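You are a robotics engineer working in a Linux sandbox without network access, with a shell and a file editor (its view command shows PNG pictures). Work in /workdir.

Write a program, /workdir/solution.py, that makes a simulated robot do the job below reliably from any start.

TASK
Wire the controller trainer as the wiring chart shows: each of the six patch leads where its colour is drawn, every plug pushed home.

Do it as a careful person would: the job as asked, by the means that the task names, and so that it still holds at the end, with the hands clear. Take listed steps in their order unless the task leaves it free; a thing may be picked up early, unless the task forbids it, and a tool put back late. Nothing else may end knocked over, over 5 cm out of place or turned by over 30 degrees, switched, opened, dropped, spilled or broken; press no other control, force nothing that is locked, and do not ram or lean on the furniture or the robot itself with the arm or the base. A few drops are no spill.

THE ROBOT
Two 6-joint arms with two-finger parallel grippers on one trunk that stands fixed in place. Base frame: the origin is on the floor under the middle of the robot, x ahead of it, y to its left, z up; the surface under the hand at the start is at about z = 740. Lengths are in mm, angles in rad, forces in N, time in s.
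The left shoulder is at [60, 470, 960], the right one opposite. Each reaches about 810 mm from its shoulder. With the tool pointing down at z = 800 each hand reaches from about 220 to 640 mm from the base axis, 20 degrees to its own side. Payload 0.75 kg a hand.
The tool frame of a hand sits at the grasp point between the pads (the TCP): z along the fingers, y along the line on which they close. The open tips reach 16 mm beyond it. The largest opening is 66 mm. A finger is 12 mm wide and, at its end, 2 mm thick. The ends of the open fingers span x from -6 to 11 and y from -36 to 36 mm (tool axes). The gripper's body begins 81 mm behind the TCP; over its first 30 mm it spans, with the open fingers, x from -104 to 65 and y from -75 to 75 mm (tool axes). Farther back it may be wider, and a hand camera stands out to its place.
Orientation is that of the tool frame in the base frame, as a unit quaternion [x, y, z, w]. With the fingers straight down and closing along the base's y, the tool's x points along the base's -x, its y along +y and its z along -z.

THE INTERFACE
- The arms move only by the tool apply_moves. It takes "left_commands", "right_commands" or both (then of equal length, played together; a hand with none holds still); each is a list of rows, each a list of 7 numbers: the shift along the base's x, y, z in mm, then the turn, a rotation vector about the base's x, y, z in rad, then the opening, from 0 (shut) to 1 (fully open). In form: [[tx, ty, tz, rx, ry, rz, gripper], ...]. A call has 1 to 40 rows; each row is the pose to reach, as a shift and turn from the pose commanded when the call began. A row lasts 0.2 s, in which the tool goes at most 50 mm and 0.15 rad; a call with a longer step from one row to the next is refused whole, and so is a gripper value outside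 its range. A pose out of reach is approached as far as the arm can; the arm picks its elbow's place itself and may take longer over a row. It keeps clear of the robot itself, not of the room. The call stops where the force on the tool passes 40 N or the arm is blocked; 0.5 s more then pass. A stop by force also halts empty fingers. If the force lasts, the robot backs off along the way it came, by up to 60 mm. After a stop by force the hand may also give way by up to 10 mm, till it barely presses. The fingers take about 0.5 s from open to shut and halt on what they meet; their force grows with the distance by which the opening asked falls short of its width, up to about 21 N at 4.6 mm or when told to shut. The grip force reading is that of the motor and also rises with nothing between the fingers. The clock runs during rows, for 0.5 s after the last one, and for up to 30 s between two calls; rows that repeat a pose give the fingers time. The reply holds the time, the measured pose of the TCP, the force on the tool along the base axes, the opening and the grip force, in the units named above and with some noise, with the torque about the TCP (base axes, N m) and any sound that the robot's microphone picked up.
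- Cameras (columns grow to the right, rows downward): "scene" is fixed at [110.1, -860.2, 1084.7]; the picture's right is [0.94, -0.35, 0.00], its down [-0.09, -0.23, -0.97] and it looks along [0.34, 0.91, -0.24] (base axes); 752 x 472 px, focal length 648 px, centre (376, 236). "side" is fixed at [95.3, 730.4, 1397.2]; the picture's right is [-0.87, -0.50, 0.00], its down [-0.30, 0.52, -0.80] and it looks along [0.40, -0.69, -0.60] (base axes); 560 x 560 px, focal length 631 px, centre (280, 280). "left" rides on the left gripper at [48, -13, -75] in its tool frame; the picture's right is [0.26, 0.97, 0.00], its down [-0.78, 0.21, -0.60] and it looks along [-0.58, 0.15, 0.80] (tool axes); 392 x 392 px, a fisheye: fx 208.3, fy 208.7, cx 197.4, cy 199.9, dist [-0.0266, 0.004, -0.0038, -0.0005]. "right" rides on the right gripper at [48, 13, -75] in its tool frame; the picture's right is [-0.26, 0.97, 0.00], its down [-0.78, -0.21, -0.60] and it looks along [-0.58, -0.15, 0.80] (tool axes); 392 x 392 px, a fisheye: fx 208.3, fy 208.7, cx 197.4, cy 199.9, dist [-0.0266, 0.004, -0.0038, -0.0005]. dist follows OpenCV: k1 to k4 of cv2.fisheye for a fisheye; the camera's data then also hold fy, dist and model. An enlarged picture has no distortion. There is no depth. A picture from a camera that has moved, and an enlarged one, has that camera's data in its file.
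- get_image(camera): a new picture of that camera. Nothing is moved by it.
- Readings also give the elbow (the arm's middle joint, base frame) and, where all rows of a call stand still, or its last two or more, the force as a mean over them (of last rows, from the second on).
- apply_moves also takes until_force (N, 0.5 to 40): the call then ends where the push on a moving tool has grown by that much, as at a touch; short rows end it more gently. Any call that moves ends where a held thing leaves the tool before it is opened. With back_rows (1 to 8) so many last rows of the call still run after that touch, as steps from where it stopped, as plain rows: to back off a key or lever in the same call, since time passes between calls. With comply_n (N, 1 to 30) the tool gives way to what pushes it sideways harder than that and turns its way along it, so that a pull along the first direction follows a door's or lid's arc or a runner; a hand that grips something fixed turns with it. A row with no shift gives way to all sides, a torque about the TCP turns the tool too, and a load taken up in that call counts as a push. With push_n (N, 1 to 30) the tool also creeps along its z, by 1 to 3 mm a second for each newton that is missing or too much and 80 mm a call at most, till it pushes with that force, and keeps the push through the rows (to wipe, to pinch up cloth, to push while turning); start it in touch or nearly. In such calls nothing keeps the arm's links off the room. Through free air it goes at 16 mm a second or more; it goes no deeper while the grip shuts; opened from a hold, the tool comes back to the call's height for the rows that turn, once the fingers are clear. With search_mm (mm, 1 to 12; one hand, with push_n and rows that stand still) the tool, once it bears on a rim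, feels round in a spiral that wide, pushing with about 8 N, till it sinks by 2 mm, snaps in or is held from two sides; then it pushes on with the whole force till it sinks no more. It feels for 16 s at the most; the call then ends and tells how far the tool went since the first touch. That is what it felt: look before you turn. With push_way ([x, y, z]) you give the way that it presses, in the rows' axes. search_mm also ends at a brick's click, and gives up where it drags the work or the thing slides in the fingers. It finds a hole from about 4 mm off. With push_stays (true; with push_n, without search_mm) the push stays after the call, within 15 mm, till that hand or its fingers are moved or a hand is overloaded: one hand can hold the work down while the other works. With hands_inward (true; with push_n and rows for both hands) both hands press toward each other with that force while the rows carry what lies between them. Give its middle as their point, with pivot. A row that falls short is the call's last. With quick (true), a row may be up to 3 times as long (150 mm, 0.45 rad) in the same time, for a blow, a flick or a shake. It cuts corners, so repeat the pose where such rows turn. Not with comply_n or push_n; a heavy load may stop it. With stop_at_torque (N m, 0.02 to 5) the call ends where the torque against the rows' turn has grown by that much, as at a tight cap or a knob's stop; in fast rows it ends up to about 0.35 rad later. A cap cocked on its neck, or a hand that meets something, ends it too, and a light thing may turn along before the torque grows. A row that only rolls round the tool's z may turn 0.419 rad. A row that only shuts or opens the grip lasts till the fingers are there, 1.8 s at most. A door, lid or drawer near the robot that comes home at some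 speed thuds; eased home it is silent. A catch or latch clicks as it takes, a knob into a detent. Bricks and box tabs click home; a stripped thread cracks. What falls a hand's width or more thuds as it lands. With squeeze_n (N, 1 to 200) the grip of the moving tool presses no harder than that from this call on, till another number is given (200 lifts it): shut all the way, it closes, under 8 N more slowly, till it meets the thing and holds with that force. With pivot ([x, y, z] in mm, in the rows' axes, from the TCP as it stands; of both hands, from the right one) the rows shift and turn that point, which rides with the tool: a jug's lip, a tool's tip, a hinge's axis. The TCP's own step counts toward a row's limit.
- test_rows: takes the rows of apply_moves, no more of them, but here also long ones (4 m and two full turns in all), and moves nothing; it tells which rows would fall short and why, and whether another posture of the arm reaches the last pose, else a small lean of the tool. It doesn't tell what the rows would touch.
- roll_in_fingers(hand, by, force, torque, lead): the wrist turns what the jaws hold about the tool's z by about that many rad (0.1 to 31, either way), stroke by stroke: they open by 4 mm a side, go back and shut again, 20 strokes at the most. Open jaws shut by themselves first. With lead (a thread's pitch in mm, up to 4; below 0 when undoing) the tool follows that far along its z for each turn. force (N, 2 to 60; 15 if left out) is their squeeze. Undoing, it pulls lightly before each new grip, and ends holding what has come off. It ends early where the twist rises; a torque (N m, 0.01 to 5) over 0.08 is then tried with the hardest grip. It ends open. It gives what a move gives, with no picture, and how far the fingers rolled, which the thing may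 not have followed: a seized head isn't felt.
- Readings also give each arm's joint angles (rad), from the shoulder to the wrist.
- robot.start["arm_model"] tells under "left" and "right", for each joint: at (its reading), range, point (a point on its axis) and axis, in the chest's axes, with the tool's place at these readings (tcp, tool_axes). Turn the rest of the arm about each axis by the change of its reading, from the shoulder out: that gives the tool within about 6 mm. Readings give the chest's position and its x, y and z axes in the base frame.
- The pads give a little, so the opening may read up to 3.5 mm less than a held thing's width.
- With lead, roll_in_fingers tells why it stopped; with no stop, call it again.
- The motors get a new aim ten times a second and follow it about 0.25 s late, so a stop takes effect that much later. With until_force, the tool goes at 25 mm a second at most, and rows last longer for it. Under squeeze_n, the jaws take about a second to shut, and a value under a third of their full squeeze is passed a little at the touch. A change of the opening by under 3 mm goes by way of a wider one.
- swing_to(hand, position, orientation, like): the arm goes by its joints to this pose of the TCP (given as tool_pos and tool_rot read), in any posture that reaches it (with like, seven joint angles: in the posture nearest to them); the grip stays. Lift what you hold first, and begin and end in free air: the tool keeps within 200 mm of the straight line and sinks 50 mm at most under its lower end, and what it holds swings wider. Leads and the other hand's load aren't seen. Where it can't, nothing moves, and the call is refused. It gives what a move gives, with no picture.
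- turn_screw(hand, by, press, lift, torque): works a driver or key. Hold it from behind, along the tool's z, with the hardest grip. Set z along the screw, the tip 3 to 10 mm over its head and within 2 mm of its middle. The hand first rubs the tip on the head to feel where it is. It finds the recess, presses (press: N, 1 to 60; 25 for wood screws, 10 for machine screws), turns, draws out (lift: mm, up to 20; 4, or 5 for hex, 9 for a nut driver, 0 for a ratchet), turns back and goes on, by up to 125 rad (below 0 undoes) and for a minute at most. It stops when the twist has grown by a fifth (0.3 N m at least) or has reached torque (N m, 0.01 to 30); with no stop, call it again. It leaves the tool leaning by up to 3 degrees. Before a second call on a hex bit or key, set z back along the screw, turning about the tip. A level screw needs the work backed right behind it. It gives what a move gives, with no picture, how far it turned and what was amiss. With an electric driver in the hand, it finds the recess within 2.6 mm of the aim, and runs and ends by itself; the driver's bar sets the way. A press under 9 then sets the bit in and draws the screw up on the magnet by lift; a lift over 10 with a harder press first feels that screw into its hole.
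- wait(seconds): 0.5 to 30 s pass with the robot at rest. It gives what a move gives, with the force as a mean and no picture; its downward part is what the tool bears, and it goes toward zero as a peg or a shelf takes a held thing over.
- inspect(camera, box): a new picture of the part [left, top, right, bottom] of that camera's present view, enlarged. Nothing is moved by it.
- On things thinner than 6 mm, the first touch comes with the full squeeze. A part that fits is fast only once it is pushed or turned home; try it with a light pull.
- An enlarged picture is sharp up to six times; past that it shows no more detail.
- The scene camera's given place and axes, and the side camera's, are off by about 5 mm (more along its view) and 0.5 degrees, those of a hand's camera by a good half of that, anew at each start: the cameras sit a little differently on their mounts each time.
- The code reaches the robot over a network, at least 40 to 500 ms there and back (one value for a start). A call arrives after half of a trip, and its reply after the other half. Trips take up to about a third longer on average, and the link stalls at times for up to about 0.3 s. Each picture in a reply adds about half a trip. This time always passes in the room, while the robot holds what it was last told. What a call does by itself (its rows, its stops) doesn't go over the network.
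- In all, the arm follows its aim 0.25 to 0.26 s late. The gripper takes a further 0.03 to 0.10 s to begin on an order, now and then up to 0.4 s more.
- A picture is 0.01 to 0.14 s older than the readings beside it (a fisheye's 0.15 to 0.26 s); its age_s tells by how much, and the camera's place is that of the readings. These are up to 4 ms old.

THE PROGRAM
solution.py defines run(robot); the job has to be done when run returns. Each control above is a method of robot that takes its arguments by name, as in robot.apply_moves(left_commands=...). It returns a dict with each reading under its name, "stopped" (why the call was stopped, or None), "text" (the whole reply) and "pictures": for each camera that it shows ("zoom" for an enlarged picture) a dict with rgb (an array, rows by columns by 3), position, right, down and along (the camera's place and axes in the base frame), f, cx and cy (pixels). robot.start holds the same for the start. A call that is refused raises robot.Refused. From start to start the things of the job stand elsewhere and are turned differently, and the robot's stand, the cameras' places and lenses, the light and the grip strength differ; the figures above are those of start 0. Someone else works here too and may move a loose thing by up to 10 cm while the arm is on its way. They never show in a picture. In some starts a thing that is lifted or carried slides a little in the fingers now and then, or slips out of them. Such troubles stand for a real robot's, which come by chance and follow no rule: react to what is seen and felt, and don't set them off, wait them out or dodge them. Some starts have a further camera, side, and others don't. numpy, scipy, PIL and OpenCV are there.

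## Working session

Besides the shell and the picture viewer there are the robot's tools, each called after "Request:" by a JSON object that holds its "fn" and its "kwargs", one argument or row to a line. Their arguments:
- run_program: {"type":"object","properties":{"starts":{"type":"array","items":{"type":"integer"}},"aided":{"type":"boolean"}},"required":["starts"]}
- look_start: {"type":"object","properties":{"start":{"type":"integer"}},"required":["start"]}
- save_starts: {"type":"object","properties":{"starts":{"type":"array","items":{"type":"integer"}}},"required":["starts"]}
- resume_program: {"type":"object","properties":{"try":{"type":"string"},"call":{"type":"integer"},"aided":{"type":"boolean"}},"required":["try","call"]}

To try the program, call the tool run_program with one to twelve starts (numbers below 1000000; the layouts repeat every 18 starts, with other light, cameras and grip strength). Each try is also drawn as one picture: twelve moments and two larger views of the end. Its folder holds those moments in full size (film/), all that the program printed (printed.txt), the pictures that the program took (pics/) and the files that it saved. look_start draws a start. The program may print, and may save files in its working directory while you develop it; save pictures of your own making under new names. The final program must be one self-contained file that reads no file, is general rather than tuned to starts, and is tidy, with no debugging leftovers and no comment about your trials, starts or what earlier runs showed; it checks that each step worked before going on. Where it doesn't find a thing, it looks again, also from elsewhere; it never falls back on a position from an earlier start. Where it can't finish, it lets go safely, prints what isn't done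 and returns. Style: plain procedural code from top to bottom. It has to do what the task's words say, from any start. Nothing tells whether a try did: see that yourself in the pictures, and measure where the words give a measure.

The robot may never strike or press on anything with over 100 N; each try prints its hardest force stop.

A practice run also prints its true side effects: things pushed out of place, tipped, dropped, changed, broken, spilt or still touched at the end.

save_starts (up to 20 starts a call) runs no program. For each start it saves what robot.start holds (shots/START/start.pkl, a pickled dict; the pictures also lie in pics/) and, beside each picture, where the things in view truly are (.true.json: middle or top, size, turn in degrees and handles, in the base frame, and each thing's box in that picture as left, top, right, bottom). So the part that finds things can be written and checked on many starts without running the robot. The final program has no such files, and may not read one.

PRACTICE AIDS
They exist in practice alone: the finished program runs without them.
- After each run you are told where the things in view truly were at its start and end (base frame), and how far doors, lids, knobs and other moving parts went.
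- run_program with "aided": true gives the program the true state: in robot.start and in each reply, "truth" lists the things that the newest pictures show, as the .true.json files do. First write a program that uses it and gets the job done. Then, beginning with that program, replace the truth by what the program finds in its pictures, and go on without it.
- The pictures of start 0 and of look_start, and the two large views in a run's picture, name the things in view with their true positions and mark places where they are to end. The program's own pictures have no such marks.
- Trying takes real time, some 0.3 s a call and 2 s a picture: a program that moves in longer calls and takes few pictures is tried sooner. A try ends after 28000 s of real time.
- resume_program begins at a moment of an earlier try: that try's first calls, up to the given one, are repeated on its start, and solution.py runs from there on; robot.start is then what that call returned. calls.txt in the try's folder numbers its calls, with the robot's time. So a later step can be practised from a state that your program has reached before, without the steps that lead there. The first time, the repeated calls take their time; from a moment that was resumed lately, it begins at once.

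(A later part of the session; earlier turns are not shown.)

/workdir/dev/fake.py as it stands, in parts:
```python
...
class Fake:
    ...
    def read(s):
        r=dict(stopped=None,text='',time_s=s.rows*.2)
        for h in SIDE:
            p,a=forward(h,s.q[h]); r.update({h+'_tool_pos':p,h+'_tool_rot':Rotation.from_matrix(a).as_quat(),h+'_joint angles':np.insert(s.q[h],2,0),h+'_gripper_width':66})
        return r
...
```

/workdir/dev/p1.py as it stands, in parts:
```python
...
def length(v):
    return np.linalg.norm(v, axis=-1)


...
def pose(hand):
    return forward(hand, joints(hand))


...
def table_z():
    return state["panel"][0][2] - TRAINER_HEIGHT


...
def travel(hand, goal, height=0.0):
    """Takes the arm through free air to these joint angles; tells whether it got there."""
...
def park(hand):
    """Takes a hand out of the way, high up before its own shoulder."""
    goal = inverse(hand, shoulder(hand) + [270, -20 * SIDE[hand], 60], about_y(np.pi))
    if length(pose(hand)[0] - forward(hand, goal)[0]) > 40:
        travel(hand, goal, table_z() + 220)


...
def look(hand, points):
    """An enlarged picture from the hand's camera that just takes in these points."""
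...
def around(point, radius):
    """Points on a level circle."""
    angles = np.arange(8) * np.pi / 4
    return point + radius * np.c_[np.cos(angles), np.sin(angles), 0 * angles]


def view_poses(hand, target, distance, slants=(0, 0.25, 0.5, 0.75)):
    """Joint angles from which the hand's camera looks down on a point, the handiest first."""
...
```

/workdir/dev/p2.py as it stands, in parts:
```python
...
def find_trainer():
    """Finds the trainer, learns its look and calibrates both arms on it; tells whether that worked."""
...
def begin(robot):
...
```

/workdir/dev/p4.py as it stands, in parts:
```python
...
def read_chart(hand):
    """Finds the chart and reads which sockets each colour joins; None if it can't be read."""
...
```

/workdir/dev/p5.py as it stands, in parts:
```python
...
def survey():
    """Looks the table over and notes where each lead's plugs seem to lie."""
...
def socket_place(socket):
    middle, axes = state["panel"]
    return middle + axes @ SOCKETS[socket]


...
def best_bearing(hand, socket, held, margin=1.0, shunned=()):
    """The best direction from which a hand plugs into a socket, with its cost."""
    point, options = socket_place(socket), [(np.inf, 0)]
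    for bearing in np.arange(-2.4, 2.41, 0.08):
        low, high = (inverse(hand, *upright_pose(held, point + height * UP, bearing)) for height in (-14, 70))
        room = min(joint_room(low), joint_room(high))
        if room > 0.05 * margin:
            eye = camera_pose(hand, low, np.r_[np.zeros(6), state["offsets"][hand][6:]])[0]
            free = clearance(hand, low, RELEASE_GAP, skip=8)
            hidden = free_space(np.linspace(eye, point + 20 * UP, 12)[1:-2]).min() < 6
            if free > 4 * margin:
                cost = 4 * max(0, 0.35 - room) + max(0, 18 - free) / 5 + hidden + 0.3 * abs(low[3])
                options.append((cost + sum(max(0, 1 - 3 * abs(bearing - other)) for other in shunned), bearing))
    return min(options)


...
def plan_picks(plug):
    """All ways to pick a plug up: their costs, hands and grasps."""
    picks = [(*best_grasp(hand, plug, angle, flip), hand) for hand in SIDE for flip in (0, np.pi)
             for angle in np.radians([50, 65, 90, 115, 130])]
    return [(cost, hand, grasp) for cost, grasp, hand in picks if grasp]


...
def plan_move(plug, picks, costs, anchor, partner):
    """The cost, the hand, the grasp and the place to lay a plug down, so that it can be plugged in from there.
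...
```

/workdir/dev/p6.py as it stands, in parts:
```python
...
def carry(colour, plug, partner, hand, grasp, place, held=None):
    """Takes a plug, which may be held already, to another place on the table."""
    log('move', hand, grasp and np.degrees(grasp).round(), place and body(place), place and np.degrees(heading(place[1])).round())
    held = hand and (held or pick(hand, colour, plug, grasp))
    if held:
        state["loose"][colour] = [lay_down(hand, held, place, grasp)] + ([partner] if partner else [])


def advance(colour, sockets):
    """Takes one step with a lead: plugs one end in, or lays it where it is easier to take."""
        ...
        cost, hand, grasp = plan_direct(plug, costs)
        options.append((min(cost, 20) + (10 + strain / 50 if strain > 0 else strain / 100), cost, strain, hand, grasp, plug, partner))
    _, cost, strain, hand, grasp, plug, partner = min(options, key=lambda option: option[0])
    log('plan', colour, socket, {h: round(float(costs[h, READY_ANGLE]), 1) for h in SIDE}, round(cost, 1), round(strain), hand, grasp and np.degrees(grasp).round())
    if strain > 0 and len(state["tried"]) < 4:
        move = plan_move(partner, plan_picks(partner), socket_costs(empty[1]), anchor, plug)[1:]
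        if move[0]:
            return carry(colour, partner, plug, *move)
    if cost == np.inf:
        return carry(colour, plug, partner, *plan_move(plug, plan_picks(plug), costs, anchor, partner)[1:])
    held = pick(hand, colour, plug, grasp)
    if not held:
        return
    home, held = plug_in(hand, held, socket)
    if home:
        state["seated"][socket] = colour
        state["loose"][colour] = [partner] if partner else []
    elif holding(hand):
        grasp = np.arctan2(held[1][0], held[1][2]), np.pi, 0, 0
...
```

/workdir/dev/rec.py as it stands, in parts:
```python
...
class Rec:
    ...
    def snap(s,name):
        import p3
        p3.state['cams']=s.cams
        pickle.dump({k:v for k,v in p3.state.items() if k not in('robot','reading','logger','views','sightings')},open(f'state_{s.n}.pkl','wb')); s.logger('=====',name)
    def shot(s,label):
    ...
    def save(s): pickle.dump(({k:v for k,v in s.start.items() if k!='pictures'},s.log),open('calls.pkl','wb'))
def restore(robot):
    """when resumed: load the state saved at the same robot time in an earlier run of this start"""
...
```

```bash
cd /workdir/dev
python - <<'E'
s=open('p5.py').read()
s=s.replace('''                cost = 4 * max(0, 0.35 - room) + max(0, 18 - free) / 5 + hidden + 0.3 * abs(low[3])
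''','''                cables = np.maximum(0, 1 - length((taken - eye) * FLAT) / 120).sum()
                cost = 4 * max(0, 0.35 - room) + max(0, 18 - free) / 5 + hidden + 0.2 * abs(low[3]) + 1.5 * cables
''')
s=s.replace('''    point, options = socket_place(socket), [(np.inf, 0)]
''','''    point, options = socket_place(socket), [(np.inf, 0)]
    taken = np.reshape([socket_place(other) for other in state["seated"]], (-1, 3))
''')
open('p5.py','w').write(s)
s=open('p6.py').read()
s=s.replace('''    if cost == np.inf:
        return carry(colour, plug, partner, *plan_move(plug, plan_picks(plug), costs, anchor, partner)[1:])
''','''    if cost > min(costs.values()) + 2 + len(state["tried"]):
        move = plan_move(plug, plan_picks(plug), costs, anchor, partner)[1:]
        if move[0] or not hand:
            return carry(colour, plug, partner, *move)
''')
open('p6.py','w').write(s)
E
(python v12.py 0 1 2 4 > /tmp/a.txt 2>&1 & python v12.py 7 11 14 15 > /tmp/b.txt 2>&1; wait); cat /tmp/a.txt /tmp/b.txt
```

```text
start 0 [479.  16. 790.] 5
   yellow l51=2(0.3@-73) l51=8(0.2@-105) 
   black r51=3(0.5@73) r90>[-150,-80]@-80 l62=7(0.3@-105) 
   blue l65F>[-50,185]@0 l51=1(0.2@-83) l51=9(0.9@9) 
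   white r90F>[30,-260]@0 r51=4(0.3@73) r51=11(0.2@110) 
   red r115F>[-150,0]@-80 r50F>[-150,160]@60 l51=0(0.2@-92) l62=6(0.3@-105) 
   green l90F>[-150,0]@80 l50F>[-150,-120]@-40 r51=5(0.4@83) r62=10(0.6@5) 
   13 s
start 1 [413.  18. 787.] 1
   yellow l51=2(0.2@-96) l51=8(0.2@14) 
   black r51=3(0.3@87) r90F>[30,-210]@20 r51=7(1.4@0) 
   blue l90F>[-10,210]@-20 l51=1(0.2@-105) l51=9(0.4@5) 
   white r90F>[30,-210]@20 r51=4(0.2@96) r51=11(0.2@133) 
   red r115F>[-150,0]@-80 r115F>[-150,80]@-80 l51=0(0.2@-110) l51=6(0.3@-105) 
   green l115F>[-150,0]@80 l115F>[-150,-120]@80 r51=5(0.2@105) r56=10(0.7@0) 
   14 s
start 2 [475. -21. 791.] 1
   yellow l51=2(0.4@-18) l51=8(0.2@-5) 
   black r51=3(0.3@73) r51=7(1.0@0) 
   blue l51=1(0.4@-78) l51=9(1.2@5) 
   white r90F>[30,-260]@0 r51=4(0.2@83) r51=11(0.2@119) 
   red r90F>[-150,0]@-80 r50F>[-130,160]@40 l51=0(0.2@-87) l62=6(0.3@-105) 
   green l65F>[-150,-80]@-60 l115>[-150,0]@80 r51=5(0.2@92) r62=10(0.7@0) 
   11 s
start 4 [392.  76. 791.] 4
   yellow l51=2(0.2@28) l51=8(0.2@37) 
   black r51=3(0.4@83) r115F>[-50,-210]@-20 r65F>[-90,-210]@-40 l51=7(0.2@-133) 
   blue l51=1(0.2@-124) l51=9(0.2@23) 
   white r90F>[30,-260]@0 r51=4(0.3@87) r51=11(0.2@128) 
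   red r115>[-130,80]@-80 r90F>[-130,-40]@80 l90F>[-90,235]@60 l56=0(0.2@-124) l51=6(0.3@-105) 
   green l90F>[-130,40]@80 l115F>[-130,-200]@100 r51=5(0.2@101) l56=10(0.4@5) 
   15 s
start 7 [470.  67. 790.] 7
   yellow l51=2(0.2@9) l51=8(0.2@23) 
   black r51=3(0.7@69) r65F>[-150,40]@60 l51=7(0.2@-124) 
   blue l90F>[30,235]@0 l51=1(0.2@-96) l51=9(0.4@9) 
   white r50F>[-10,-260]@-20 r51=4(0.5@73) r51=11(0.2@105) 
   red r115F>[-150,0]@-80 r50F>[-150,120]@60 l51=0(0.2@-101) l62=6(0.3@-96) 
   green l90F>[-150,-40]@-80 l50F>[-130,-160]@-40 r51=5(0.7@73) l62=10(1.2@5) 
   14 s
start 11 [502. -94. 790.] -1
   yellow l51=2(1.0@-41) l51=8(0.6@-28) 
   black r51=3(0.2@78) r51=7(0.4@-5) 
   blue l90F>[-90,185]@20 l51=1(1.2@-64) r51=9(0.2@105) 
   white r50F>[30,-260]@-20 r51=4(0.2@87) r51=11(0.2@119) 
   red r90F>[-150,80]@-80 r50F>[-130,200]@40 l51=0(0.5@-69) l51=6(0.2@-92) 
   green l65F>[-150,-40]@-60 l50F>[-150,-80]@-60 r51=5(0.2@92) r51=10(0.9@0) 
   12 s
start 14 [437. -91. 790.] 1
   yellow l51=2(0.7@-73) l51=8(0.3@-28) 
   black r51=3(0.2@101) r51=7(0.3@-9) 
   blue l90F>[-90,235]@60 l51=1(0.5@-78) r51=9(0.2@105) 
   white r90F>[-10,-235]@20 r51=4(0.2@105) r51=11(0.2@133) 
   red r90F>[-150,80]@-80 r65F>[-130,200]@60 l51=0(0.3@-83) l51=6(0.2@-105) 
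   green l65F>[-130,-40]@-60 l90F>[-150,40]@80 r51=5(0.2@110) r56=10(0.7@0) 
   13 s
start 15 [410.  19. 791.] -8
   yellow l56=2(0.3@0) l65>[30,210]@0 l56=8(0.2@14) 
   black r51=3(0.2@92) r115>[-150,0]@-80 l51=7(0.2@-133) 
   blue l90F>[30,260]@0 l51=1(0.2@-101) l51=9(0.2@5) 
   white r90F>[30,-235]@0 r51=4(0.2@101) r51=11(0.2@128) 
   red r90>[-150,0]@-100 r115>[-150,80]@-80 l51=0(0.2@-105) l56=6(0.2@-119) 
   green l115>[-150,0]@80 l130>[-130,-120]@80 r51=5(0.2@110) r62=10(0.6@-5) 
   14 s
```

```bash
cd /workdir/dev
sed -i 's/if cost > min(costs.values()) + 2 + len(state\["tried"\]):/if cost > min(costs.values()) + 3 + len(state["tried"]):/' p6.py
cat > ../solution.py <<'E'
import sys, pickle, os, time, glob, traceback; sys.path.insert(0,'/workdir/dev')
from p6 import *
from rec import Rec, restore
def run(robot):
    robot=Rec(robot); begin(robot); state['logger']=robot.logger
    if not restore(robot):
        ok=find_trainer(); log('trainer',ok,state['panel'][0],state.get('rms'))
        state['wiring']=read_chart(min(SIDE,key=lambda h:length(pose(h)[0]-state['panel'][0]))); state['note'].clear()
        survey(); robot.wait(seconds=0.5); robot.snap('surveyed')
    try:
      for colour in ('yellow','black','blue','white','red','green'):
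        sockets=state['wiring'][colour]; state['tried']=[]
        for k in range(7):
            if all(s in state['seated'] for s in sockets): break
            n=len(state['seated']); advance(colour,sockets); robot.shot(f'{colour}{k}'); robot.wait(seconds=0.5); robot.snap(f'{colour} {k} {len(state["seated"])}')
      for hand in SIDE:
        park(OTHER[hand])
        for slant,off in ((0.75,-40),(0.9,40),(0.4,0)):
            t=state['panel'][0]+[off,60*SIDE[hand],10]; o=view_poses(hand,t,260,(slant,slant+.15))
            if o and travel(hand,o[0],table_z()+220): log('final',view=look(hand,around(t,130)),panel=state['panel'])
      park(hand); robot.shot('end')
    except Exception: log(traceback.format_exc())
    finally: print(len(state['seated']),sorted(set(range(12))-set(state['seated'])),round(time.process_time())); robot.save()
E
```

```text
(no output)
```

Request:
{"fn": "run_program", "kwargs": {
  "starts": [0,1,2,4,7,11,14,15],
  "aided": true
}}

```text
start 0: the program ran to its end; ended at 4257 s after 2309 calls; force stops 6, the hardest at 40 N; side effects: none; picture: runs/015_start0/film.png
truly, at the start (base frame, mm): red patch lead middle [368.0, -323.0, 742.0]; red plug middle [447.0, -251.0, 746.0], turned -59.0 degrees; red plug middle [483.0, -278.0, 746.0], turned -62.0 degrees; blue patch lead middle [468.0, 337.0, 742.0]; blue plug middle [566.0, 371.0, 746.0], turned -84.0 degrees; blue plug middle [595.0, 330.0, 746.0], turned -84.0 degrees; black patch lead middle [422.0, -152.0, 742.0]; black plug middle [524.0, -172.0, 746.0], turned -116.0 degrees; black plug middle [527.0, -221.0, 746.0], turned -116.0 degrees; yellow patch lead middle [334.0, 186.0, 742.0]; yellow plug middle [427.0, 232.0, 746.0], turned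 -76.0 degrees; yellow plug middle [460.0, 196.0, 746.0], turned -76.0 degrees; green patch lead middle [411.0, 262.0, 742.0]; green plug middle [510.0, 279.0, 746.0], turned -86.0 degrees; green plug middle [537.0, 237.0, 746.0], turned -86.0 degrees; white patch lead middle [400.0, -366.0, 757.0]
truly, at the end (base frame, mm): red patch lead middle [416.0, 162.0, 790.0]; red plug middle [380.0, 152.0, 760.0], turned -136.0 degrees; red plug middle [449.0, 229.0, 746.0], turned -110.0 degrees; blue patch lead middle [459.0, 167.0, 761.0]; blue plug middle [464.0, 161.0, 746.0], turned -73.0 degrees; blue plug middle [432.0, 193.0, 749.0], turned -36.0 degrees; black patch lead middle [452.0, -67.0, 812.0]; black plug middle [526.0, -160.0, 756.0], turned 16.0 degrees; black plug middle [510.0, -14.0, 808.0], turned 127.0 degrees; yellow patch lead middle [531.0, 139.0, 795.0]; yellow plug middle [509.0, 28.0, 805.0], turned -17.0 degrees; yellow plug middle [553.0, 281.0, 746.0], turned 50.0 degrees; green patch lead middle [317.0, -237.0, 744.0]; green plug middle [296.0, -145.0, 747.0], turned 52.0 degrees; green plug middle [404.0, -249.0, 746.0], turned -177.0 degrees; white patch lead middle [464.0, -179.0, 759.0]
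0 [0, 1, 2, 3, 4, 5, 6, 7, 8, 9, 10, 11] 188

start 1: the program ran to its end; ended at 2567 s after 1348 calls; force stops 0; side effects: none; picture: runs/015_start1/film.png
truly, at the start (base frame, mm): red patch lead middle [303.0, -269.0, 743.0]; red plug middle [400.0, -234.0, 746.0], turned -82.0 degrees; red plug middle [429.0, -273.0, 746.0], turned -85.0 degrees; blue patch lead middle [437.0, 350.0, 742.0]; blue plug middle [526.0, 373.0, 746.0], turned -67.0 degrees; blue plug middle [565.0, 343.0, 746.0], turned -67.0 degrees; black patch lead middle [379.0, -157.0, 742.0]; black plug middle [482.0, -168.0, 746.0], turned -109.0 degrees; black plug middle [491.0, -216.0, 746.0], turned -109.0 degrees; yellow patch lead middle [271.0, 228.0, 742.0]; yellow plug middle [375.0, 236.0, 746.0], turned -98.0 degrees; yellow plug middle [392.0, 190.0, 746.0], turned -98.0 degrees; green patch lead middle [307.0, 327.0, 742.0]; green plug middle [411.0, 332.0, 746.0], turned -100.0 degrees; green plug middle [427.0, 286.0, 746.0], turned -100.0 degrees; white patch lead middle [352.0, -321.0, 743.0]
truly, at the end (base frame, mm): red patch lead middle [382.0, 90.0, 831.0]; red plug middle [453.0, 125.0, 805.0], turned 49.0 degrees; red plug middle [361.0, 124.0, 805.0], turned -111.0 degrees; blue patch lead middle [420.0, 51.0, 903.0]; blue plug middle [454.0, 83.0, 805.0], turned -15.0 degrees; blue plug middle [363.0, -2.0, 805.0], turned -4.0 degrees; black patch lead middle [409.0, 88.0, 831.0]; black plug middle [361.0, 82.0, 805.0], turned -51.0 degrees; black plug middle [455.0, -1.0, 805.0], turned 172.0 degrees; yellow patch lead middle [406.0, 64.0, 819.0]; yellow plug middle [362.0, 39.0, 806.0], turned 8.0 degrees; yellow plug middle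 [454.0, 41.0, 805.0], turned -49.0 degrees; green patch lead middle [407.0, -130.0, 803.0]; green plug middle [456.0, -85.0, 805.0], turned 16.0 degrees; green plug middle [321.0, -197.0, 746.0], turned -97.0 degrees; white patch lead middle [371.0, -21.0, 831.0]
11 [10] 99

start 2: the program ran to its end; ended at 3689 s after 1800 calls; force stops 0; side effects: none; picture: runs/015_start2/film.png
truly, at the start (base frame, mm): red patch lead middle [294.0, -388.0, 742.0]; red plug middle [363.0, -311.0, 746.0], turned -54.0 degrees; red plug middle [407.0, -332.0, 746.0], turned -54.0 degrees; blue patch lead middle [490.0, 286.0, 742.0]; blue plug middle [566.0, 285.0, 746.0], turned -58.0 degrees; blue plug middle [609.0, 261.0, 746.0], turned -58.0 degrees; black patch lead middle [415.0, -220.0, 742.0]; black plug middle [518.0, -214.0, 746.0], turned -99.0 degrees; black plug middle [535.0, -260.0, 746.0], turned -99.0 degrees; yellow patch lead middle [296.0, 166.0, 742.0]; yellow plug middle [392.0, 204.0, 746.0], turned -81.0 degrees; yellow plug middle [423.0, 165.0, 746.0], turned -81.0 degrees; green patch lead middle [389.0, 233.0, 742.0]; green plug middle [485.0, 267.0, 746.0], turned -80.0 degrees; green plug middle [517.0, 229.0, 746.0], turned -80.0 degrees; white patch lead middle [386.0, -370.0, 747.0]
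truly, at the end (base frame, mm): red patch lead middle [297.0, 84.0, 753.0]; red plug middle [351.0, 154.0, 749.0], turned 5.0 degrees; red plug middle [336.0, 88.0, 746.0], turned 178.0 degrees; blue patch lead middle [461.0, 237.0, 746.0]; blue plug middle [459.0, 218.0, 746.0], turned -67.0 degrees; blue plug middle [570.0, 185.0, 746.0], turned -64.0 degrees; black patch lead middle [435.0, -235.0, 757.0]; black plug middle [357.0, -116.0, 747.0], turned -30.0 degrees; black plug middle [518.0, -236.0, 746.0], turned -139.0 degrees; yellow patch lead middle [454.0, -56.0, 820.0]; yellow plug middle [511.0, -6.0, 806.0], turned 24.0 degrees; yellow plug middle [419.0, -5.0, 805.0], turned -42.0 degrees; green patch lead middle [406.0, -137.0, 789.0]; green plug middle [393.0, -199.0, 750.0], turned -88.0 degrees; green plug middle [353.0, -104.0, 754.0], turned -101.0 degrees; white patch lead middle [379.0, -383.0, 744.0]
2 [0, 1, 3, 4, 5, 6, 7, 9, 10, 11] 125

start 4: the program ran to its end; ended at 3287 s after 1638 calls; force stops 10, the hardest at 49 N; side effects: none; picture: runs/015_start4/film.png
truly, at the start (base frame, mm): red patch lead middle [256.0, -202.0, 742.0]; red plug middle [359.0, -193.0, 746.0], turned -98.0 degrees; red plug middle [377.0, -239.0, 746.0], turned -98.0 degrees; blue patch lead middle [428.0, 387.0, 742.0]; blue plug middle [528.0, 365.0, 746.0], turned -112.0 degrees; blue plug middle [534.0, 316.0, 746.0], turned -112.0 degrees; black patch lead middle [264.0, -129.0, 742.0]; black plug middle [366.0, -110.0, 746.0], turned -92.0 degrees; black plug middle [388.0, -154.0, 746.0], turned -92.0 degrees; yellow patch lead middle [337.0, 273.0, 742.0]; yellow plug middle [436.0, 301.0, 746.0], turned -87.0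 degrees; yellow plug middle [463.0, 259.0, 746.0], turned -87.0 degrees; green patch lead middle [265.0, 384.0, 742.0]; green plug middle [368.0, 383.0, 746.0], turned -103.0 degrees; green plug middle [382.0, 336.0, 746.0], turned -103.0 degrees; white patch lead middle [286.0, -358.0, 742.0]
truly, at the end (base frame, mm): red patch lead middle [190.0, 61.0, 742.0]; red plug middle [265.0, 140.0, 746.0], turned -106.0 degrees; red plug middle [301.0, -53.0, 746.0], turned -138.0 degrees; blue patch lead middle [452.0, 305.0, 753.0]; blue plug middle [449.0, 262.0, 748.0], turned -66.0 degrees; blue plug middle [403.0, 288.0, 747.0], turned -55.0 degrees; black patch lead middle [334.0, -39.0, 778.0]; black plug middle [283.0, 3.0, 747.0], turned -132.0 degrees; black plug middle [377.0, -90.0, 746.0], turned 110.0 degrees; yellow patch lead middle [401.0, 62.0, 840.0]; yellow plug middle [437.0, 109.0, 805.0], turned -25.0 degrees; yellow plug middle [345.0, 117.0, 805.0], turned 30.0 degrees; green patch lead middle [217.0, 169.0, 744.0]; green plug middle [326.0, 297.0, 746.0], turned -42.0 degrees; green plug middle [272.0, 72.0, 746.0], turned -57.0 degrees; white patch lead middle [245.0, -377.0, 751.0]
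2 [0, 1, 3, 4, 5, 6, 7, 9, 10, 11] 131

start 7: the program ran to its end; ended at 3704 s after 1758 calls; force stops 0; side effects: none; picture: runs/015_start7/film.png
truly, at the start (base frame, mm): red patch lead middle [274.0, -164.0, 742.0]; red plug middle [376.0, -181.0, 746.0], turned -113.0 degrees; red plug middle [381.0, -230.0, 746.0], turned -113.0 degrees; blue patch lead middle [396.0, 451.0, 742.0]; blue plug middle [498.0, 480.0, 746.0], turned -86.0 degrees; blue plug middle [519.0, 441.0, 746.0], turned -85.0 degrees; black patch lead middle [462.0, -150.0, 742.0]; black plug middle [555.0, -105.0, 746.0], turned -77.0 degrees; black plug middle [588.0, -141.0, 746.0], turned -77.0 degrees; yellow patch lead middle [362.0, 255.0, 742.0]; yellow plug middle [461.0, 284.0, 746.0], turned -87.0 degrees; yellow plug middle [488.0, 242.0, 746.0], turned -87.0 degrees; green patch lead middle [450.0, 379.0, 743.0]; green plug middle [546.0, 344.0, 746.0], turned -122.0 degrees; green plug middle [544.0, 294.0, 746.0], turned -123.0 degrees; white patch lead middle [431.0, -280.0, 742.0]
truly, at the end (base frame, mm): red patch lead middle [447.0, 172.0, 817.0]; red plug middle [406.0, 162.0, 806.0], turned 127.0 degrees; red plug middle [498.0, 168.0, 805.0], turned -14.0 degrees; blue patch lead middle [388.0, 174.0, 790.0]; blue plug middle [500.0, 126.0, 805.0], turned -49.0 degrees; blue plug middle [360.0, 196.0, 746.0], turned 109.0 degrees; black patch lead middle [407.0, -94.0, 744.0]; black plug middle [311.0, 12.0, 746.0], turned 50.0 degrees; black plug middle [510.0, -126.0, 747.0], turned 174.0 degrees; yellow patch lead middle [451.0, 154.0, 806.0]; yellow plug middle [503.0, 84.0, 805.0], turned 93.0 degrees; yellow plug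 middle [536.0, 238.0, 746.0], turned 96.0 degrees; green patch lead middle [432.0, -142.0, 757.0]; green plug middle [532.0, -174.0, 746.0], turned 62.0 degrees; green plug middle [392.0, -123.0, 749.0], turned -131.0 degrees; white patch lead middle [468.0, -138.0, 754.0]
4 [3, 4, 5, 7, 8, 9, 10, 11] 123

start 11: the program ran to its end; ended at 1884 s after 972 calls; force stops 0; side effects: none; picture: runs/015_start11/film.png
truly, at the start (base frame, mm): red patch lead middle [523.0, -421.0, 742.0]; red plug middle [596.0, -352.0, 746.0], turned -54.0 degrees; red plug middle [641.0, -373.0, 746.0], turned -54.0 degrees; blue patch lead middle [413.0, 345.0, 743.0]; blue plug middle [517.0, 349.0, 746.0], turned -101.0 degrees; blue plug middle [533.0, 302.0, 746.0], turned -101.0 degrees; black patch lead middle [319.0, -280.0, 742.0]; black plug middle [421.0, -261.0, 746.0], turned -93.0 degrees; black plug middle [443.0, -306.0, 746.0], turned -93.0 degrees; yellow patch lead middle [319.0, 86.0, 742.0]; yellow plug middle [410.0, 136.0, 746.0], turned -74.0 degrees; yellow plug middle [445.0, 101.0, 746.0], turned -74.0 degrees; green patch lead middle [491.0, 288.0, 742.0]; green plug middle [586.0, 247.0, 746.0], turned -126.0 degrees; green plug middle [580.0, 198.0, 746.0], turned -126.0 degrees; white patch lead middle [485.0, -508.0, 742.0]
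truly, at the end (base frame, mm): red patch lead middle [365.0, -122.0, 762.0]; red plug middle [370.0, 54.0, 746.0], turned -13.0 degrees; red plug middle [459.0, -260.0, 760.0], turned -136.0 degrees; blue patch lead middle [469.0, -120.0, 836.0]; blue plug middle [545.0, -35.0, 805.0], turned 7.0 degrees; blue plug middle [452.0, -118.0, 805.0], turned 59.0 degrees; black patch lead middle [526.0, -46.0, 858.0]; black plug middle [453.0, -34.0, 805.0], turned 155.0 degrees; black plug middle [544.0, -119.0, 805.0], turned 166.0 degrees; yellow patch lead middle [467.0, -46.0, 825.0]; yellow plug middle [453.0, -76.0, 805.0], turned -8.0 degrees; yellow plug middle [545.0, -76.0, 806.0], turned 71.0 degrees; green patch lead middle [477.0, -187.0, 908.0]; green plug middle [452.0, -160.0, 805.0], turned 136.0 degrees; green plug middle [544.0, -202.0, 805.0], turned 1.0 degrees; white patch lead middle [459.0, -175.0, 825.0]
10 [0, 6] 84

start 14: the program ran to its end; ended at 2030 s after 1090 calls; force stops 2, the hardest at 46 N; side effects: none; picture: runs/015_start14/film.png
truly, at the start (base frame, mm): red patch lead middle [491.0, -372.0, 744.0]; red plug middle [565.0, -301.0, 746.0], turned -61.0 degrees; red plug middle [607.0, -327.0, 746.0], turned -61.0 degrees; blue patch lead middle [278.0, 325.0, 742.0]; blue plug middle [378.0, 352.0, 746.0], turned -88.0 degrees; blue plug middle [404.0, 309.0, 746.0], turned -88.0 degrees; black patch lead middle [364.0, -353.0, 742.0]; black plug middle [457.0, -308.0, 746.0], turned -77.0 degrees; black plug middle [490.0, -344.0, 746.0], turned -77.0 degrees; yellow patch lead middle [415.0, 82.0, 742.0]; yellow plug middle [509.0, 125.0, 746.0], turned -78.0 degrees; yellow plug middle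 [541.0, 88.0, 746.0], turned -78.0 degrees; green patch lead middle [454.0, 166.0, 742.0]; green plug middle [526.0, 241.0, 746.0], turned -57.0 degrees; green plug middle [570.0, 218.0, 746.0], turned -57.0 degrees; white patch lead middle [267.0, -480.0, 742.0]
truly, at the end (base frame, mm): red patch lead middle [424.0, 4.0, 802.0]; red plug middle [490.0, 10.0, 805.0], turned -128.0 degrees; red plug middle [346.0, -113.0, 754.0], turned 157.0 degrees; blue patch lead middle [382.0, -20.0, 804.0]; blue plug middle [490.0, -32.0, 805.0], turned -18.0 degrees; blue plug middle [313.0, -36.0, 748.0], turned -131.0 degrees; black patch lead middle [411.0, -119.0, 842.0]; black plug middle [398.0, -33.0, 805.0], turned 170.0 degrees; black plug middle [491.0, -116.0, 805.0], turned -170.0 degrees; yellow patch lead middle [462.0, -124.0, 823.0]; yellow plug middle [491.0, -74.0, 805.0], turned 64.0 degrees; yellow plug middle [398.0, -77.0, 805.0], turned -80.0 degrees; green patch lead middle [377.0, -179.0, 799.0]; green plug middle [305.0, -174.0, 746.0], turned 164.0 degrees; green plug middle [492.0, -200.0, 805.0], turned 156.0 degrees; white patch lead middle [388.0, -137.0, 785.0]
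8 [6, 9, 10, 11] 107

start 15: the program ran to its end; ended at 1821 s after 894 calls; force stops 0; side effects: none; picture: runs/015_start15/film.png
truly, at the start (base frame, mm): red patch lead middle [362.0, -273.0, 742.0]; red plug middle [463.0, -248.0, 746.0], turned -89.0 degrees; red plug middle [488.0, -291.0, 746.0], turned -89.0 degrees; blue patch lead middle [487.0, 447.0, 742.0]; blue plug middle [588.0, 425.0, 746.0], turned -115.0 degrees; blue plug middle [592.0, 375.0, 746.0], turned -115.0 degrees; black patch lead middle [381.0, -150.0, 742.0]; black plug middle [484.0, -160.0, 746.0], turned -108.0 degrees; black plug middle [493.0, -208.0, 746.0], turned -108.0 degrees; yellow patch lead middle [461.0, 196.0, 742.0]; yellow plug middle [565.0, 201.0, 746.0], turned -100.0 degrees; yellow plug middle [581.0, 154.0, 746.0], turned -100.0 degrees; green patch lead middle [292.0, 219.0, 742.0]; green plug middle [360.0, 297.0, 746.0], turned -54.0 degrees; green plug middle [405.0, 276.0, 746.0], turned -54.0 degrees; white patch lead middle [393.0, -400.0, 742.0]
truly, at the end (base frame, mm): red patch lead middle [427.0, 114.0, 842.0]; red plug middle [466.0, 126.0, 806.0], turned 162.0 degrees; red plug middle [374.0, 135.0, 805.0], turned -162.0 degrees; blue patch lead middle [442.0, 5.0, 830.0]; blue plug middle [462.0, 84.0, 805.0], turned -7.0 degrees; blue plug middle [363.0, 9.0, 805.0], turned -16.0 degrees; black patch lead middle [436.0, 81.0, 839.0]; black plug middle [371.0, 93.0, 805.0], turned 96.0 degrees; black plug middle [454.0, 1.0, 805.0], turned 167.0 degrees; yellow patch lead middle [425.0, 43.0, 823.0]; yellow plug middle [458.0, 43.0, 805.0], turned 92.0 degrees; yellow plug middle [367.0, 51.0, 806.0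], turned -67.0 degrees; green patch lead middle [405.0, -40.0, 903.0]; green plug middle [359.0, -32.0, 805.0], turned 173.0 degrees; green plug middle [447.0, -83.0, 805.0], turned 125.0 degrees; white patch lead middle [369.0, -17.0, 817.0]
12 [] 89
```

```bash
cd /workdir/runs; for s in 0 2; do echo == $s; grep -v -E "confirm|socket|aim|held|down|bearing" 015_start$s/log.txt | cut -c1-190 | head -48; done
```

```text
== 0
[36 124s] trainer True [477.9  14.7 790. ] 0.16583523429796
[62 196s] ===== surveyed
[66 200s] plan yellow 2 {'left': 0.3, 'right': 0.7} 0.8 -63 left [ 51. 180.   0. -10.]
[76 222s] grip 11.0 [23.6 -0.  33.4] 51.0
[91 250s] push [  3.6  -1.7 -11.2] 11.0 [-2.5, 0.9, 0.6] ['the left tool went since the first touch: [0.3, -0.6, -8.6]']
[109 282s] push [ -0.2  -0.3 -15. ] 11.0 [-1.2, 0.8, 1.1] ['the left tool went since the first touch: [-4.1, 3.1, -14.0]']
[113 286s] STOPPED stopped in row 11 (left hand): the arm was blocked; the commanded pose is now the measured one
[113 286s] move left [ 51. 180.   0.   0.] [410.8 194.2 746.1] 0.0
[116 296s] laid 0.0 [407.7 194.1 748.1]
[121 302s] ===== yellow 0 0
[158 360s] plan yellow 2 {'left': 0.3, 'right': 0.7} 5.7 0 left [ 62. 180.  -9. -19.]
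[158 360s] move left [130. 180.   0.  10.] [333.5 161.8 746.1] 80.0
[169 381s] grip 11.0 [ 29.8   0.  -10. ] 130.0
[172 390s] laid 11.0 [332.3 163.3 749.6]
[177 395s] ===== yellow 1 0
[212 455s] plan yellow 2 {'left': 0.3, 'right': 0.7} 1.1 0 left [ 51. 180.  -9.   0.]
[222 474s] grip 11.0 [26.7 -0.  34.4] 51.0
[241 504s] ===== yellow 2 0
[275 563s] plan yellow 2 {'left': 0.3, 'right': 0.7} 0.7 0 left [ 51. 180.   0.   0.]
[284 584s] STOPPED stopped in row 4 (left hand): the force on the tool passed its limit at 40 N (the readings are from after the stop); the commanded pose is now the measured one
[286 589s] STOPPED stopped in row 9 (left hand): the force on the tool passed its limit at 40 N (the readings are from after the stop); the commanded pose is now the measured one
[291 594s] ===== yellow 3 0
[328 661s] plan yellow 2 {'left': 0.3, 'right': 0.7} 0.8 0 left [ 51. 180.   0.   0.]
[336 679s] STOPPED stopped in row 5 (left hand): the force on the tool passed its limit at 40 N (the readings are from after the stop); the commanded pose is now the measured one
[338 684s] STOPPED stopped in row 10 (left hand): the force on the tool passed its limit at 40 N (the readings are from after the stop); the commanded pose is now the measured one
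[343 690s] ===== yellow 4 0
[379 753s] plan yellow 2 {'left': 0.3, 'right': 0.7} 0.8 0 left [ 51. 180.   0.   0.]
[387 772s] STOPPED stopped in row 5 (left hand): the force on the tool passed its limit at 40 N (the readings are from after the stop); the commanded pose is now the measured one
[394 783s] ===== yellow 5 0
[431 850s] plan yellow 2 {'left': 0.3, 'right': 0.7} 0.5 0 left [ 51. 180.   0.   0.]
[442 873s] grip 11.7 [25.3 -0.  31.1] 50.0
[459 916s] push [-1.6 -2.5 19.4] 11.0 [9.9, -5.2, 8.4] ['the left tool went since the first touch: [-5.1, -0.2, 1.6]']
[478 954s] push [-1.9 -2.3 19. ] 11.2 [0.9, -1.1, 10.8] ['the left tool went since the first touch: [-2.2, 0.4, 0.1]']
[482 957s] move left [ 53. 180.   0.   0.] [321.1  80.3 746.1] -80.0
[484 968s] laid 11.2 [321.2  81.1 750.2]
[489 973s] ===== yellow 6 0
[494 984s] plan black 3 {'left': 0.5, 'right': 0.4} 1.5 -74 right [ 51. 180.   0.   0.]
[504 1007s] grip 11.0 [28.4  0.  33.7] 51.0
[518 1030s] push [  1.9   2.3 -13. ] 11.0 [0.5, 1.3, 0.4] ['the right tool went since the first touch: [-0.7, -0.1, -11.1]']
[524 1035s] STOPPED stopped in row 3 (right hand): the arm was blocked; the commanded pose is now the measured one
[525 1036s] STOPPED stopped in row 6 (right hand): the arm was blocked; the commanded pose is now the measured one
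[526 1038s] STOPPED stopped in row 6 (right hand): the arm was blocked; the commanded pose is now the measured one
[526 1038s] move right [ 49. 180.   0.   0.] [ 405.6 -177.9  746.1] -20.0
[529 1048s] laid 0.0 [ 406.  -179.   750.8]
[534 1054s] ===== black 0 0
[583 1117s] plan black 3 {'left': 0.5, 'right': 0.4} 2.8 0 right [ 51. 180.   9.  10.]
[598 1141s] ===== black 1 0
[643 1213s] plan black 3 {'left': 0.5, 'right': 0.4} 2.7 0 right [ 51. 180.   9.  10.]
== 2
[34 127s] trainer True [476.2 -21.3 791.1] 0.16374310719618945
[61 208s] ===== surveyed
[65 212s] plan yellow 2 {'left': 0.4, 'right': 0.4} 0.4 -32 left [ 51. 180.   0.   0.]
[76 237s] grip 11.2 [27.  -0.  32.8] 51.0
[93 271s] push [  3.    0.4 -11.2] 10.9 [-1.5, 1.7, 1.7] ['the left tool went since the first touch: [-0.7, 1.2, -9.4]']
[99 276s] STOPPED stopped in row 4 (left hand): the arm was blocked; the commanded pose is now the measured one
[100 278s] STOPPED stopped in row 6 (left hand): the arm was blocked; the commanded pose is now the measured one
[112 300s] push [ -5.    0.7 -14.2] 10.9 [-2.2, 2.1, 4.2] ['the left tool went since the first touch: [-1.2, 4.3, -6.4]']
[116 304s] move left [ 51. 180.   0.   0.] [324.2  54.8 747.2] -80.0
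[118 315s] laid 10.9 [324.9  52.2 755.4]
[123 321s] ===== yellow 0 0
[127 326s] plan yellow 2 {'left': 0.4, 'right': 0.4} 1.3 -48 left [ 51. 180.   0.  10.]
[136 343s] grip 10.9 [27.  -0.  32.3] 51.0
[151 377s] push [ -1.5   2.6 -11.4] 10.9 [-2.3, 1.6, 3.6] ['the left tool went since the first touch: [-2.3, 2.4, -10.5]']
[168 414s] push [ 0.4  3.9 -6.7] 10.9 [3.3, -0.1, 10.8] ['the left tool went since the first touch: [3.5, 0.2, -6.3]']
[172 418s] move left [ 51. 180.   0.   0.] [501.4 164.4 747.2] -100.0
[174 429s] laid 10.9 [502.  166.2 757.5]
[179 434s] ===== yellow 1 0
[185 442s] plan yellow 2 {'left': 0.4, 'right': 0.4} 0.4 -44 left [ 51. 180.   0.   0.]
[194 459s] grip 11.2 [27.9  0.  31.4] 51.0
[207 488s] push [ -1.4  -0.5 -14.5] 10.9 [-1.5, 0.5, 2.9] ['the left tool went since the first touch: [0.3, -0.4, -5.7]', 'heard: snap']
[213 494s] ===== yellow 2 1
[216 501s] plan yellow 8 {'left': 0.2, 'right': 0.2} inf 0 None None
[216 501s] move left [115. 180.   0.   0.] [324.2  54.8 747.2] 80.0
[225 521s] grip 11.2 [33.  -0.  -2.5] 115.0
[228 529s] laid 10.9 [324.8  54.3 752. ]
[233 536s] ===== yellow 3 1
[236 542s] plan yellow 8 {'left': 0.2, 'right': 0.2} 1.1 0 right [ 62. 180.   0.   0.]
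[246 569s] grip 10.9 [30.  0. 27.] 62.0
[260 597s] push [ -0.6   1.7 -15.3] 10.9 [-2.4, -2.4, 1.9] ['the right tool went since the first touch: [-0.7, -1.1, -12.7]', 'heard: snap']
[266 604s] ===== yellow 4 2
[274 614s] plan black 3 {'left': 3.4, 'right': 0.3} 0.3 -64 right [ 51. 180.   0.   0.]
[284 640s] grip 10.9 [25.8  0.  31.9] 50.0
[300 670s] push [  4.5   1.5 -12.9] 10.9 [-0.2, -0.3, -2.6] ['the right tool went since the first touch: [-0.8, -3.4, -11.8]']
[306 676s] STOPPED stopped in row 3 (right hand): the arm was blocked; the commanded pose is now the measured one
[307 678s] STOPPED stopped in row 6 (right hand): the arm was blocked; the commanded pose is now the measured one
[319 700s] push [ 0.5 -3.1 -5.3] 10.9 [1.0, 0.3, 0.0] ['the right tool went since the first touch: [1.4, -2.8, -5.1]']
[323 704s] move right [ 51. 180.   0.   0.] [ 431.6 -232.5  747.2] 0.0
[325 715s] laid 10.9 [ 429.8 -231.6  753.7]
[330 720s] ===== black 0 2
[336 728s] plan black 3 {'left': 3.4, 'right': 0.3} 0.3 -11 right [ 51. 180.   0.   0.]
[345 744s] grip 11.2 [27.3  0.  32.9] 51.0
[358 779s] push [ 4.  -5.8 -6.4] 11.2 [1.0, 1.1, 0.4] ['the right tool went since the first touch: [3.5, -1.6, -5.4]']
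[376 805s] push [-16.6  -1.4  -6.6] 10.9 [0.0, -1.3, 4.3] ['the right tool went since the first touch: [2.7, -4.0, -5.9]']
[380 809s] move right [ 49. 180.   0.   0.] [ 512.9 -280.4  747.2] -20.0
[382 819s] laid 10.9 [ 506.4 -276.8  755.5]
[387 825s] ===== black 1 2
[391 829s] plan black 3 {'left': 3.4, 'right': 0.3} 1.1 -19 right [ 51. 180.   0.  10.]
```

```bash
cd /workdir/runs; cat > ../dev/pushes.py <<'E'
import re,sys,glob
for f in sorted(glob.glob(f'/workdir/runs/{sys.argv[1]}*/log.txt')):
    L=open(f).read().split('\n'); out=[]; b=None
    for i,l in enumerate(L):
        if '] bearing' in l: b=l.split('bearing ')[1].split()
        if '] push' in l:
            v=[list(map(float,x.replace(',',' ').split())) for x in re.findall(r'\[([-\d., ]+)\]',l.split('push')[1])]
            k=re.search(r'#(\d+)',L[i+1]); 
            out.append(f"{b[0][0]}{b[1]}@{float(b[3]):.0f}:{v[0][2]:.0f}{'S' if 'snap' in l else ''}"+(f"#{k.group(1)}" if len(sys.argv)>2 and k else ''))
    print(f.split('/')[-2],len(out),sum('S' in o for o in out),' '.join(out))
E
python ../dev/pushes.py 015
```

```text
015_start0 45 0 l2@-9:-11 l2@-73:-15 l2@-73:19 l2@-9:19 r3@18:-13 l1@5:-4 l1@-83:-9 l1@5:-4 l1@-83:-3 l1@5:-4 l1@-83:-4 l1@5:-4 l1@-83:-2 l1@5:-9 l1@-83:-16 l1@-87:6 l1@5:-6 r4@73:-10 r4@9:-26 r4@73:-8 r4@9:-9 r4@73:-8 r4@9:-6 r4@73:-3 r4@9:-6 r0@41:-5 r0@60:-6 l0@18:-5 l0@-92:-4 l0@-92:-2 l0@18:-2 l0@-78:-4 l0@-60:-12 l0@14:-4 l0@-87:-3 l5@-64:-5 l5@-32:-7 r5@0:-5 r5@78:-6 r5@0:-3 r5@78:-4 r5@83:-5 r5@0:-8 r5@73:-3 r5@92:-8
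015_start1 34 11 l2@-96:-12 l2@0:-6 l2@-96:-16S l8@14:-7 l8@-110:-21 l8@14:-15S r3@87:-16S r7@0:-13 r7@23:-12 r7@-5:-14 r7@23:-13 r7@0:-14 r7@23:-26 r7@-5:-12 r7@14:-18S l1@-105:-17S l9@-5:-16S r4@96:-16S r11@133:-12 r11@110:-10 r11@133:-11 r11@110:-4 r11@133:-11 r11@110:-16S l0@-105:-14 l0@-83:-17S l6@-110:-16S r5@105:-16S r10@5:-11 r10@-5:-14 r10@0:-14 r10@18:-12 r10@0:-14 r10@0:-14
015_start11 20 10 l2@-50:-11 l2@-32:-6 r2@73:-10 r2@9:-1 r2@73:-14S r8@105:-4 r8@-14:-13 r8@105:-5 r8@-14:-6 r8@-9:-16S r3@78:-15S l7@-83:-10 l7@-23:-14S l1@-64:-10 l1@-83:-14S r9@105:-16S r4@87:-16S r11@110:-14S r5@92:-15S r10@0:-16S
015_start14 18 8 l2@-28:-17S l8@-28:-18S r3@101:-14S r7@-9:-15S l1@-78:-17S r9@5:-18 r9@-9:-25 r9@105:-12 r9@83:-17 r4@105:-15S l0@-83:-12 l0@-101:-11 l0@-83:-16S r5@110:-14S r10@0:-12 r10@87:-5 r10@0:-11 r10@87:-9
015_start15 17 12 l2@0:-16S l8@14:-14S r3@92:-12 r3@78:-17S l7@-133:-15S l1@-101:-16S l9@0:-12 l9@-18:-11S r4@101:-13 r4@78:-16S r11@124:-16S l0@-96:-15 l0@-73:-5 l0@-105:-15S l6@-115:-16S r5@83:-17S r10@-5:-16S
015_start2 50 2 l2@-18:-11 l2@-73:-14 l2@-18:-11 l2@-73:-7 l2@-73:-14S r8@9:-15S r3@73:-13 r3@92:-5 r3@73:-6 r3@92:-7 r3@73:-2 r3@92:-6 r3@73:-9 r3@92:-23 r3@73:-4 r3@92:-6 r3@73:-9 r3@92:-14 r3@73:-5 r3@92:-19 l1@-78:-1 l1@-96:-1 l1@-78:-2 l1@-96:-2 l1@-78:-2 l1@-96:-1 l1@-78:-2 l1@-96:-2 l1@-73:-3 l1@-92:-8 l1@-78:-2 l1@-96:-2 l1@-78:-2 l1@-96:-2 r0@23:-1 r0@32:-2 l0@-78:-4 l0@-96:-22 l0@-87:-3 l0@-69:-2 l0@-83:-3 l0@-69:-1 l0@-83:-2 l0@-69:-2 l0@-87:-2 l0@-69:-3 r5@83:-3 r5@64:-3 r5@87:-20 r5@5:-22
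015_start4 35 2 l2@28:-12 l2@-115:-14S l8@37:-15S r3@83:-12 r3@101:-6 r3@83:-8 r3@101:-20 r3@83:-18 r3@101:-23 r3@83:-7 r3@101:-20 r3@83:-6 r3@101:-11 r3@83:-8 r3@101:-11 l1@-119:-10 l1@-96:-6 l1@-110:-8 l1@-87:-12 l1@-124:-7 l1@-101:-6 l1@-110:-8 l1@-87:-8 l1@-115:-11 l1@-92:-6 l1@-124:-3 l1@-101:-7 r4@87:-4 r4@18:-13 r4@87:-11 r4@23:-18 r4@87:-4 r4@18:-14 r4@87:-6 r4@105:-15
015_start7 46 4 l2@9:-15 l2@-87:-14 l2@9:-5 l2@-87:-3 l2@9:-18S r3@69:-11 r3@28:-11 r3@69:-10 r3@28:-10 r3@69:-10 r3@28:-18 r3@69:-8 r3@28:-11 r3@73:-2 r3@28:-10 l1@-96:-15 l1@-73:-6 l1@-96:-18S l9@9:-6 l9@-14:-23 l9@9:-26 l9@-14:-20 l9@9:-29 l9@-14:-26 r4@73:-2 r4@18:-7 r4@73:-13 r4@18:-22 r4@73:-7 r4@23:-7 r4@73:-2 r4@18:0 r4@73:-6 r4@18:-9 l0@-101:-18S l6@-96:-17S l5@-23:-18 l5@-5:-31 r5@14:-3 r5@73:-11 r5@14:-11 r5@73:-15 r5@14:-2 r5@73:-16 r5@14:-4 r5@73:-11
```

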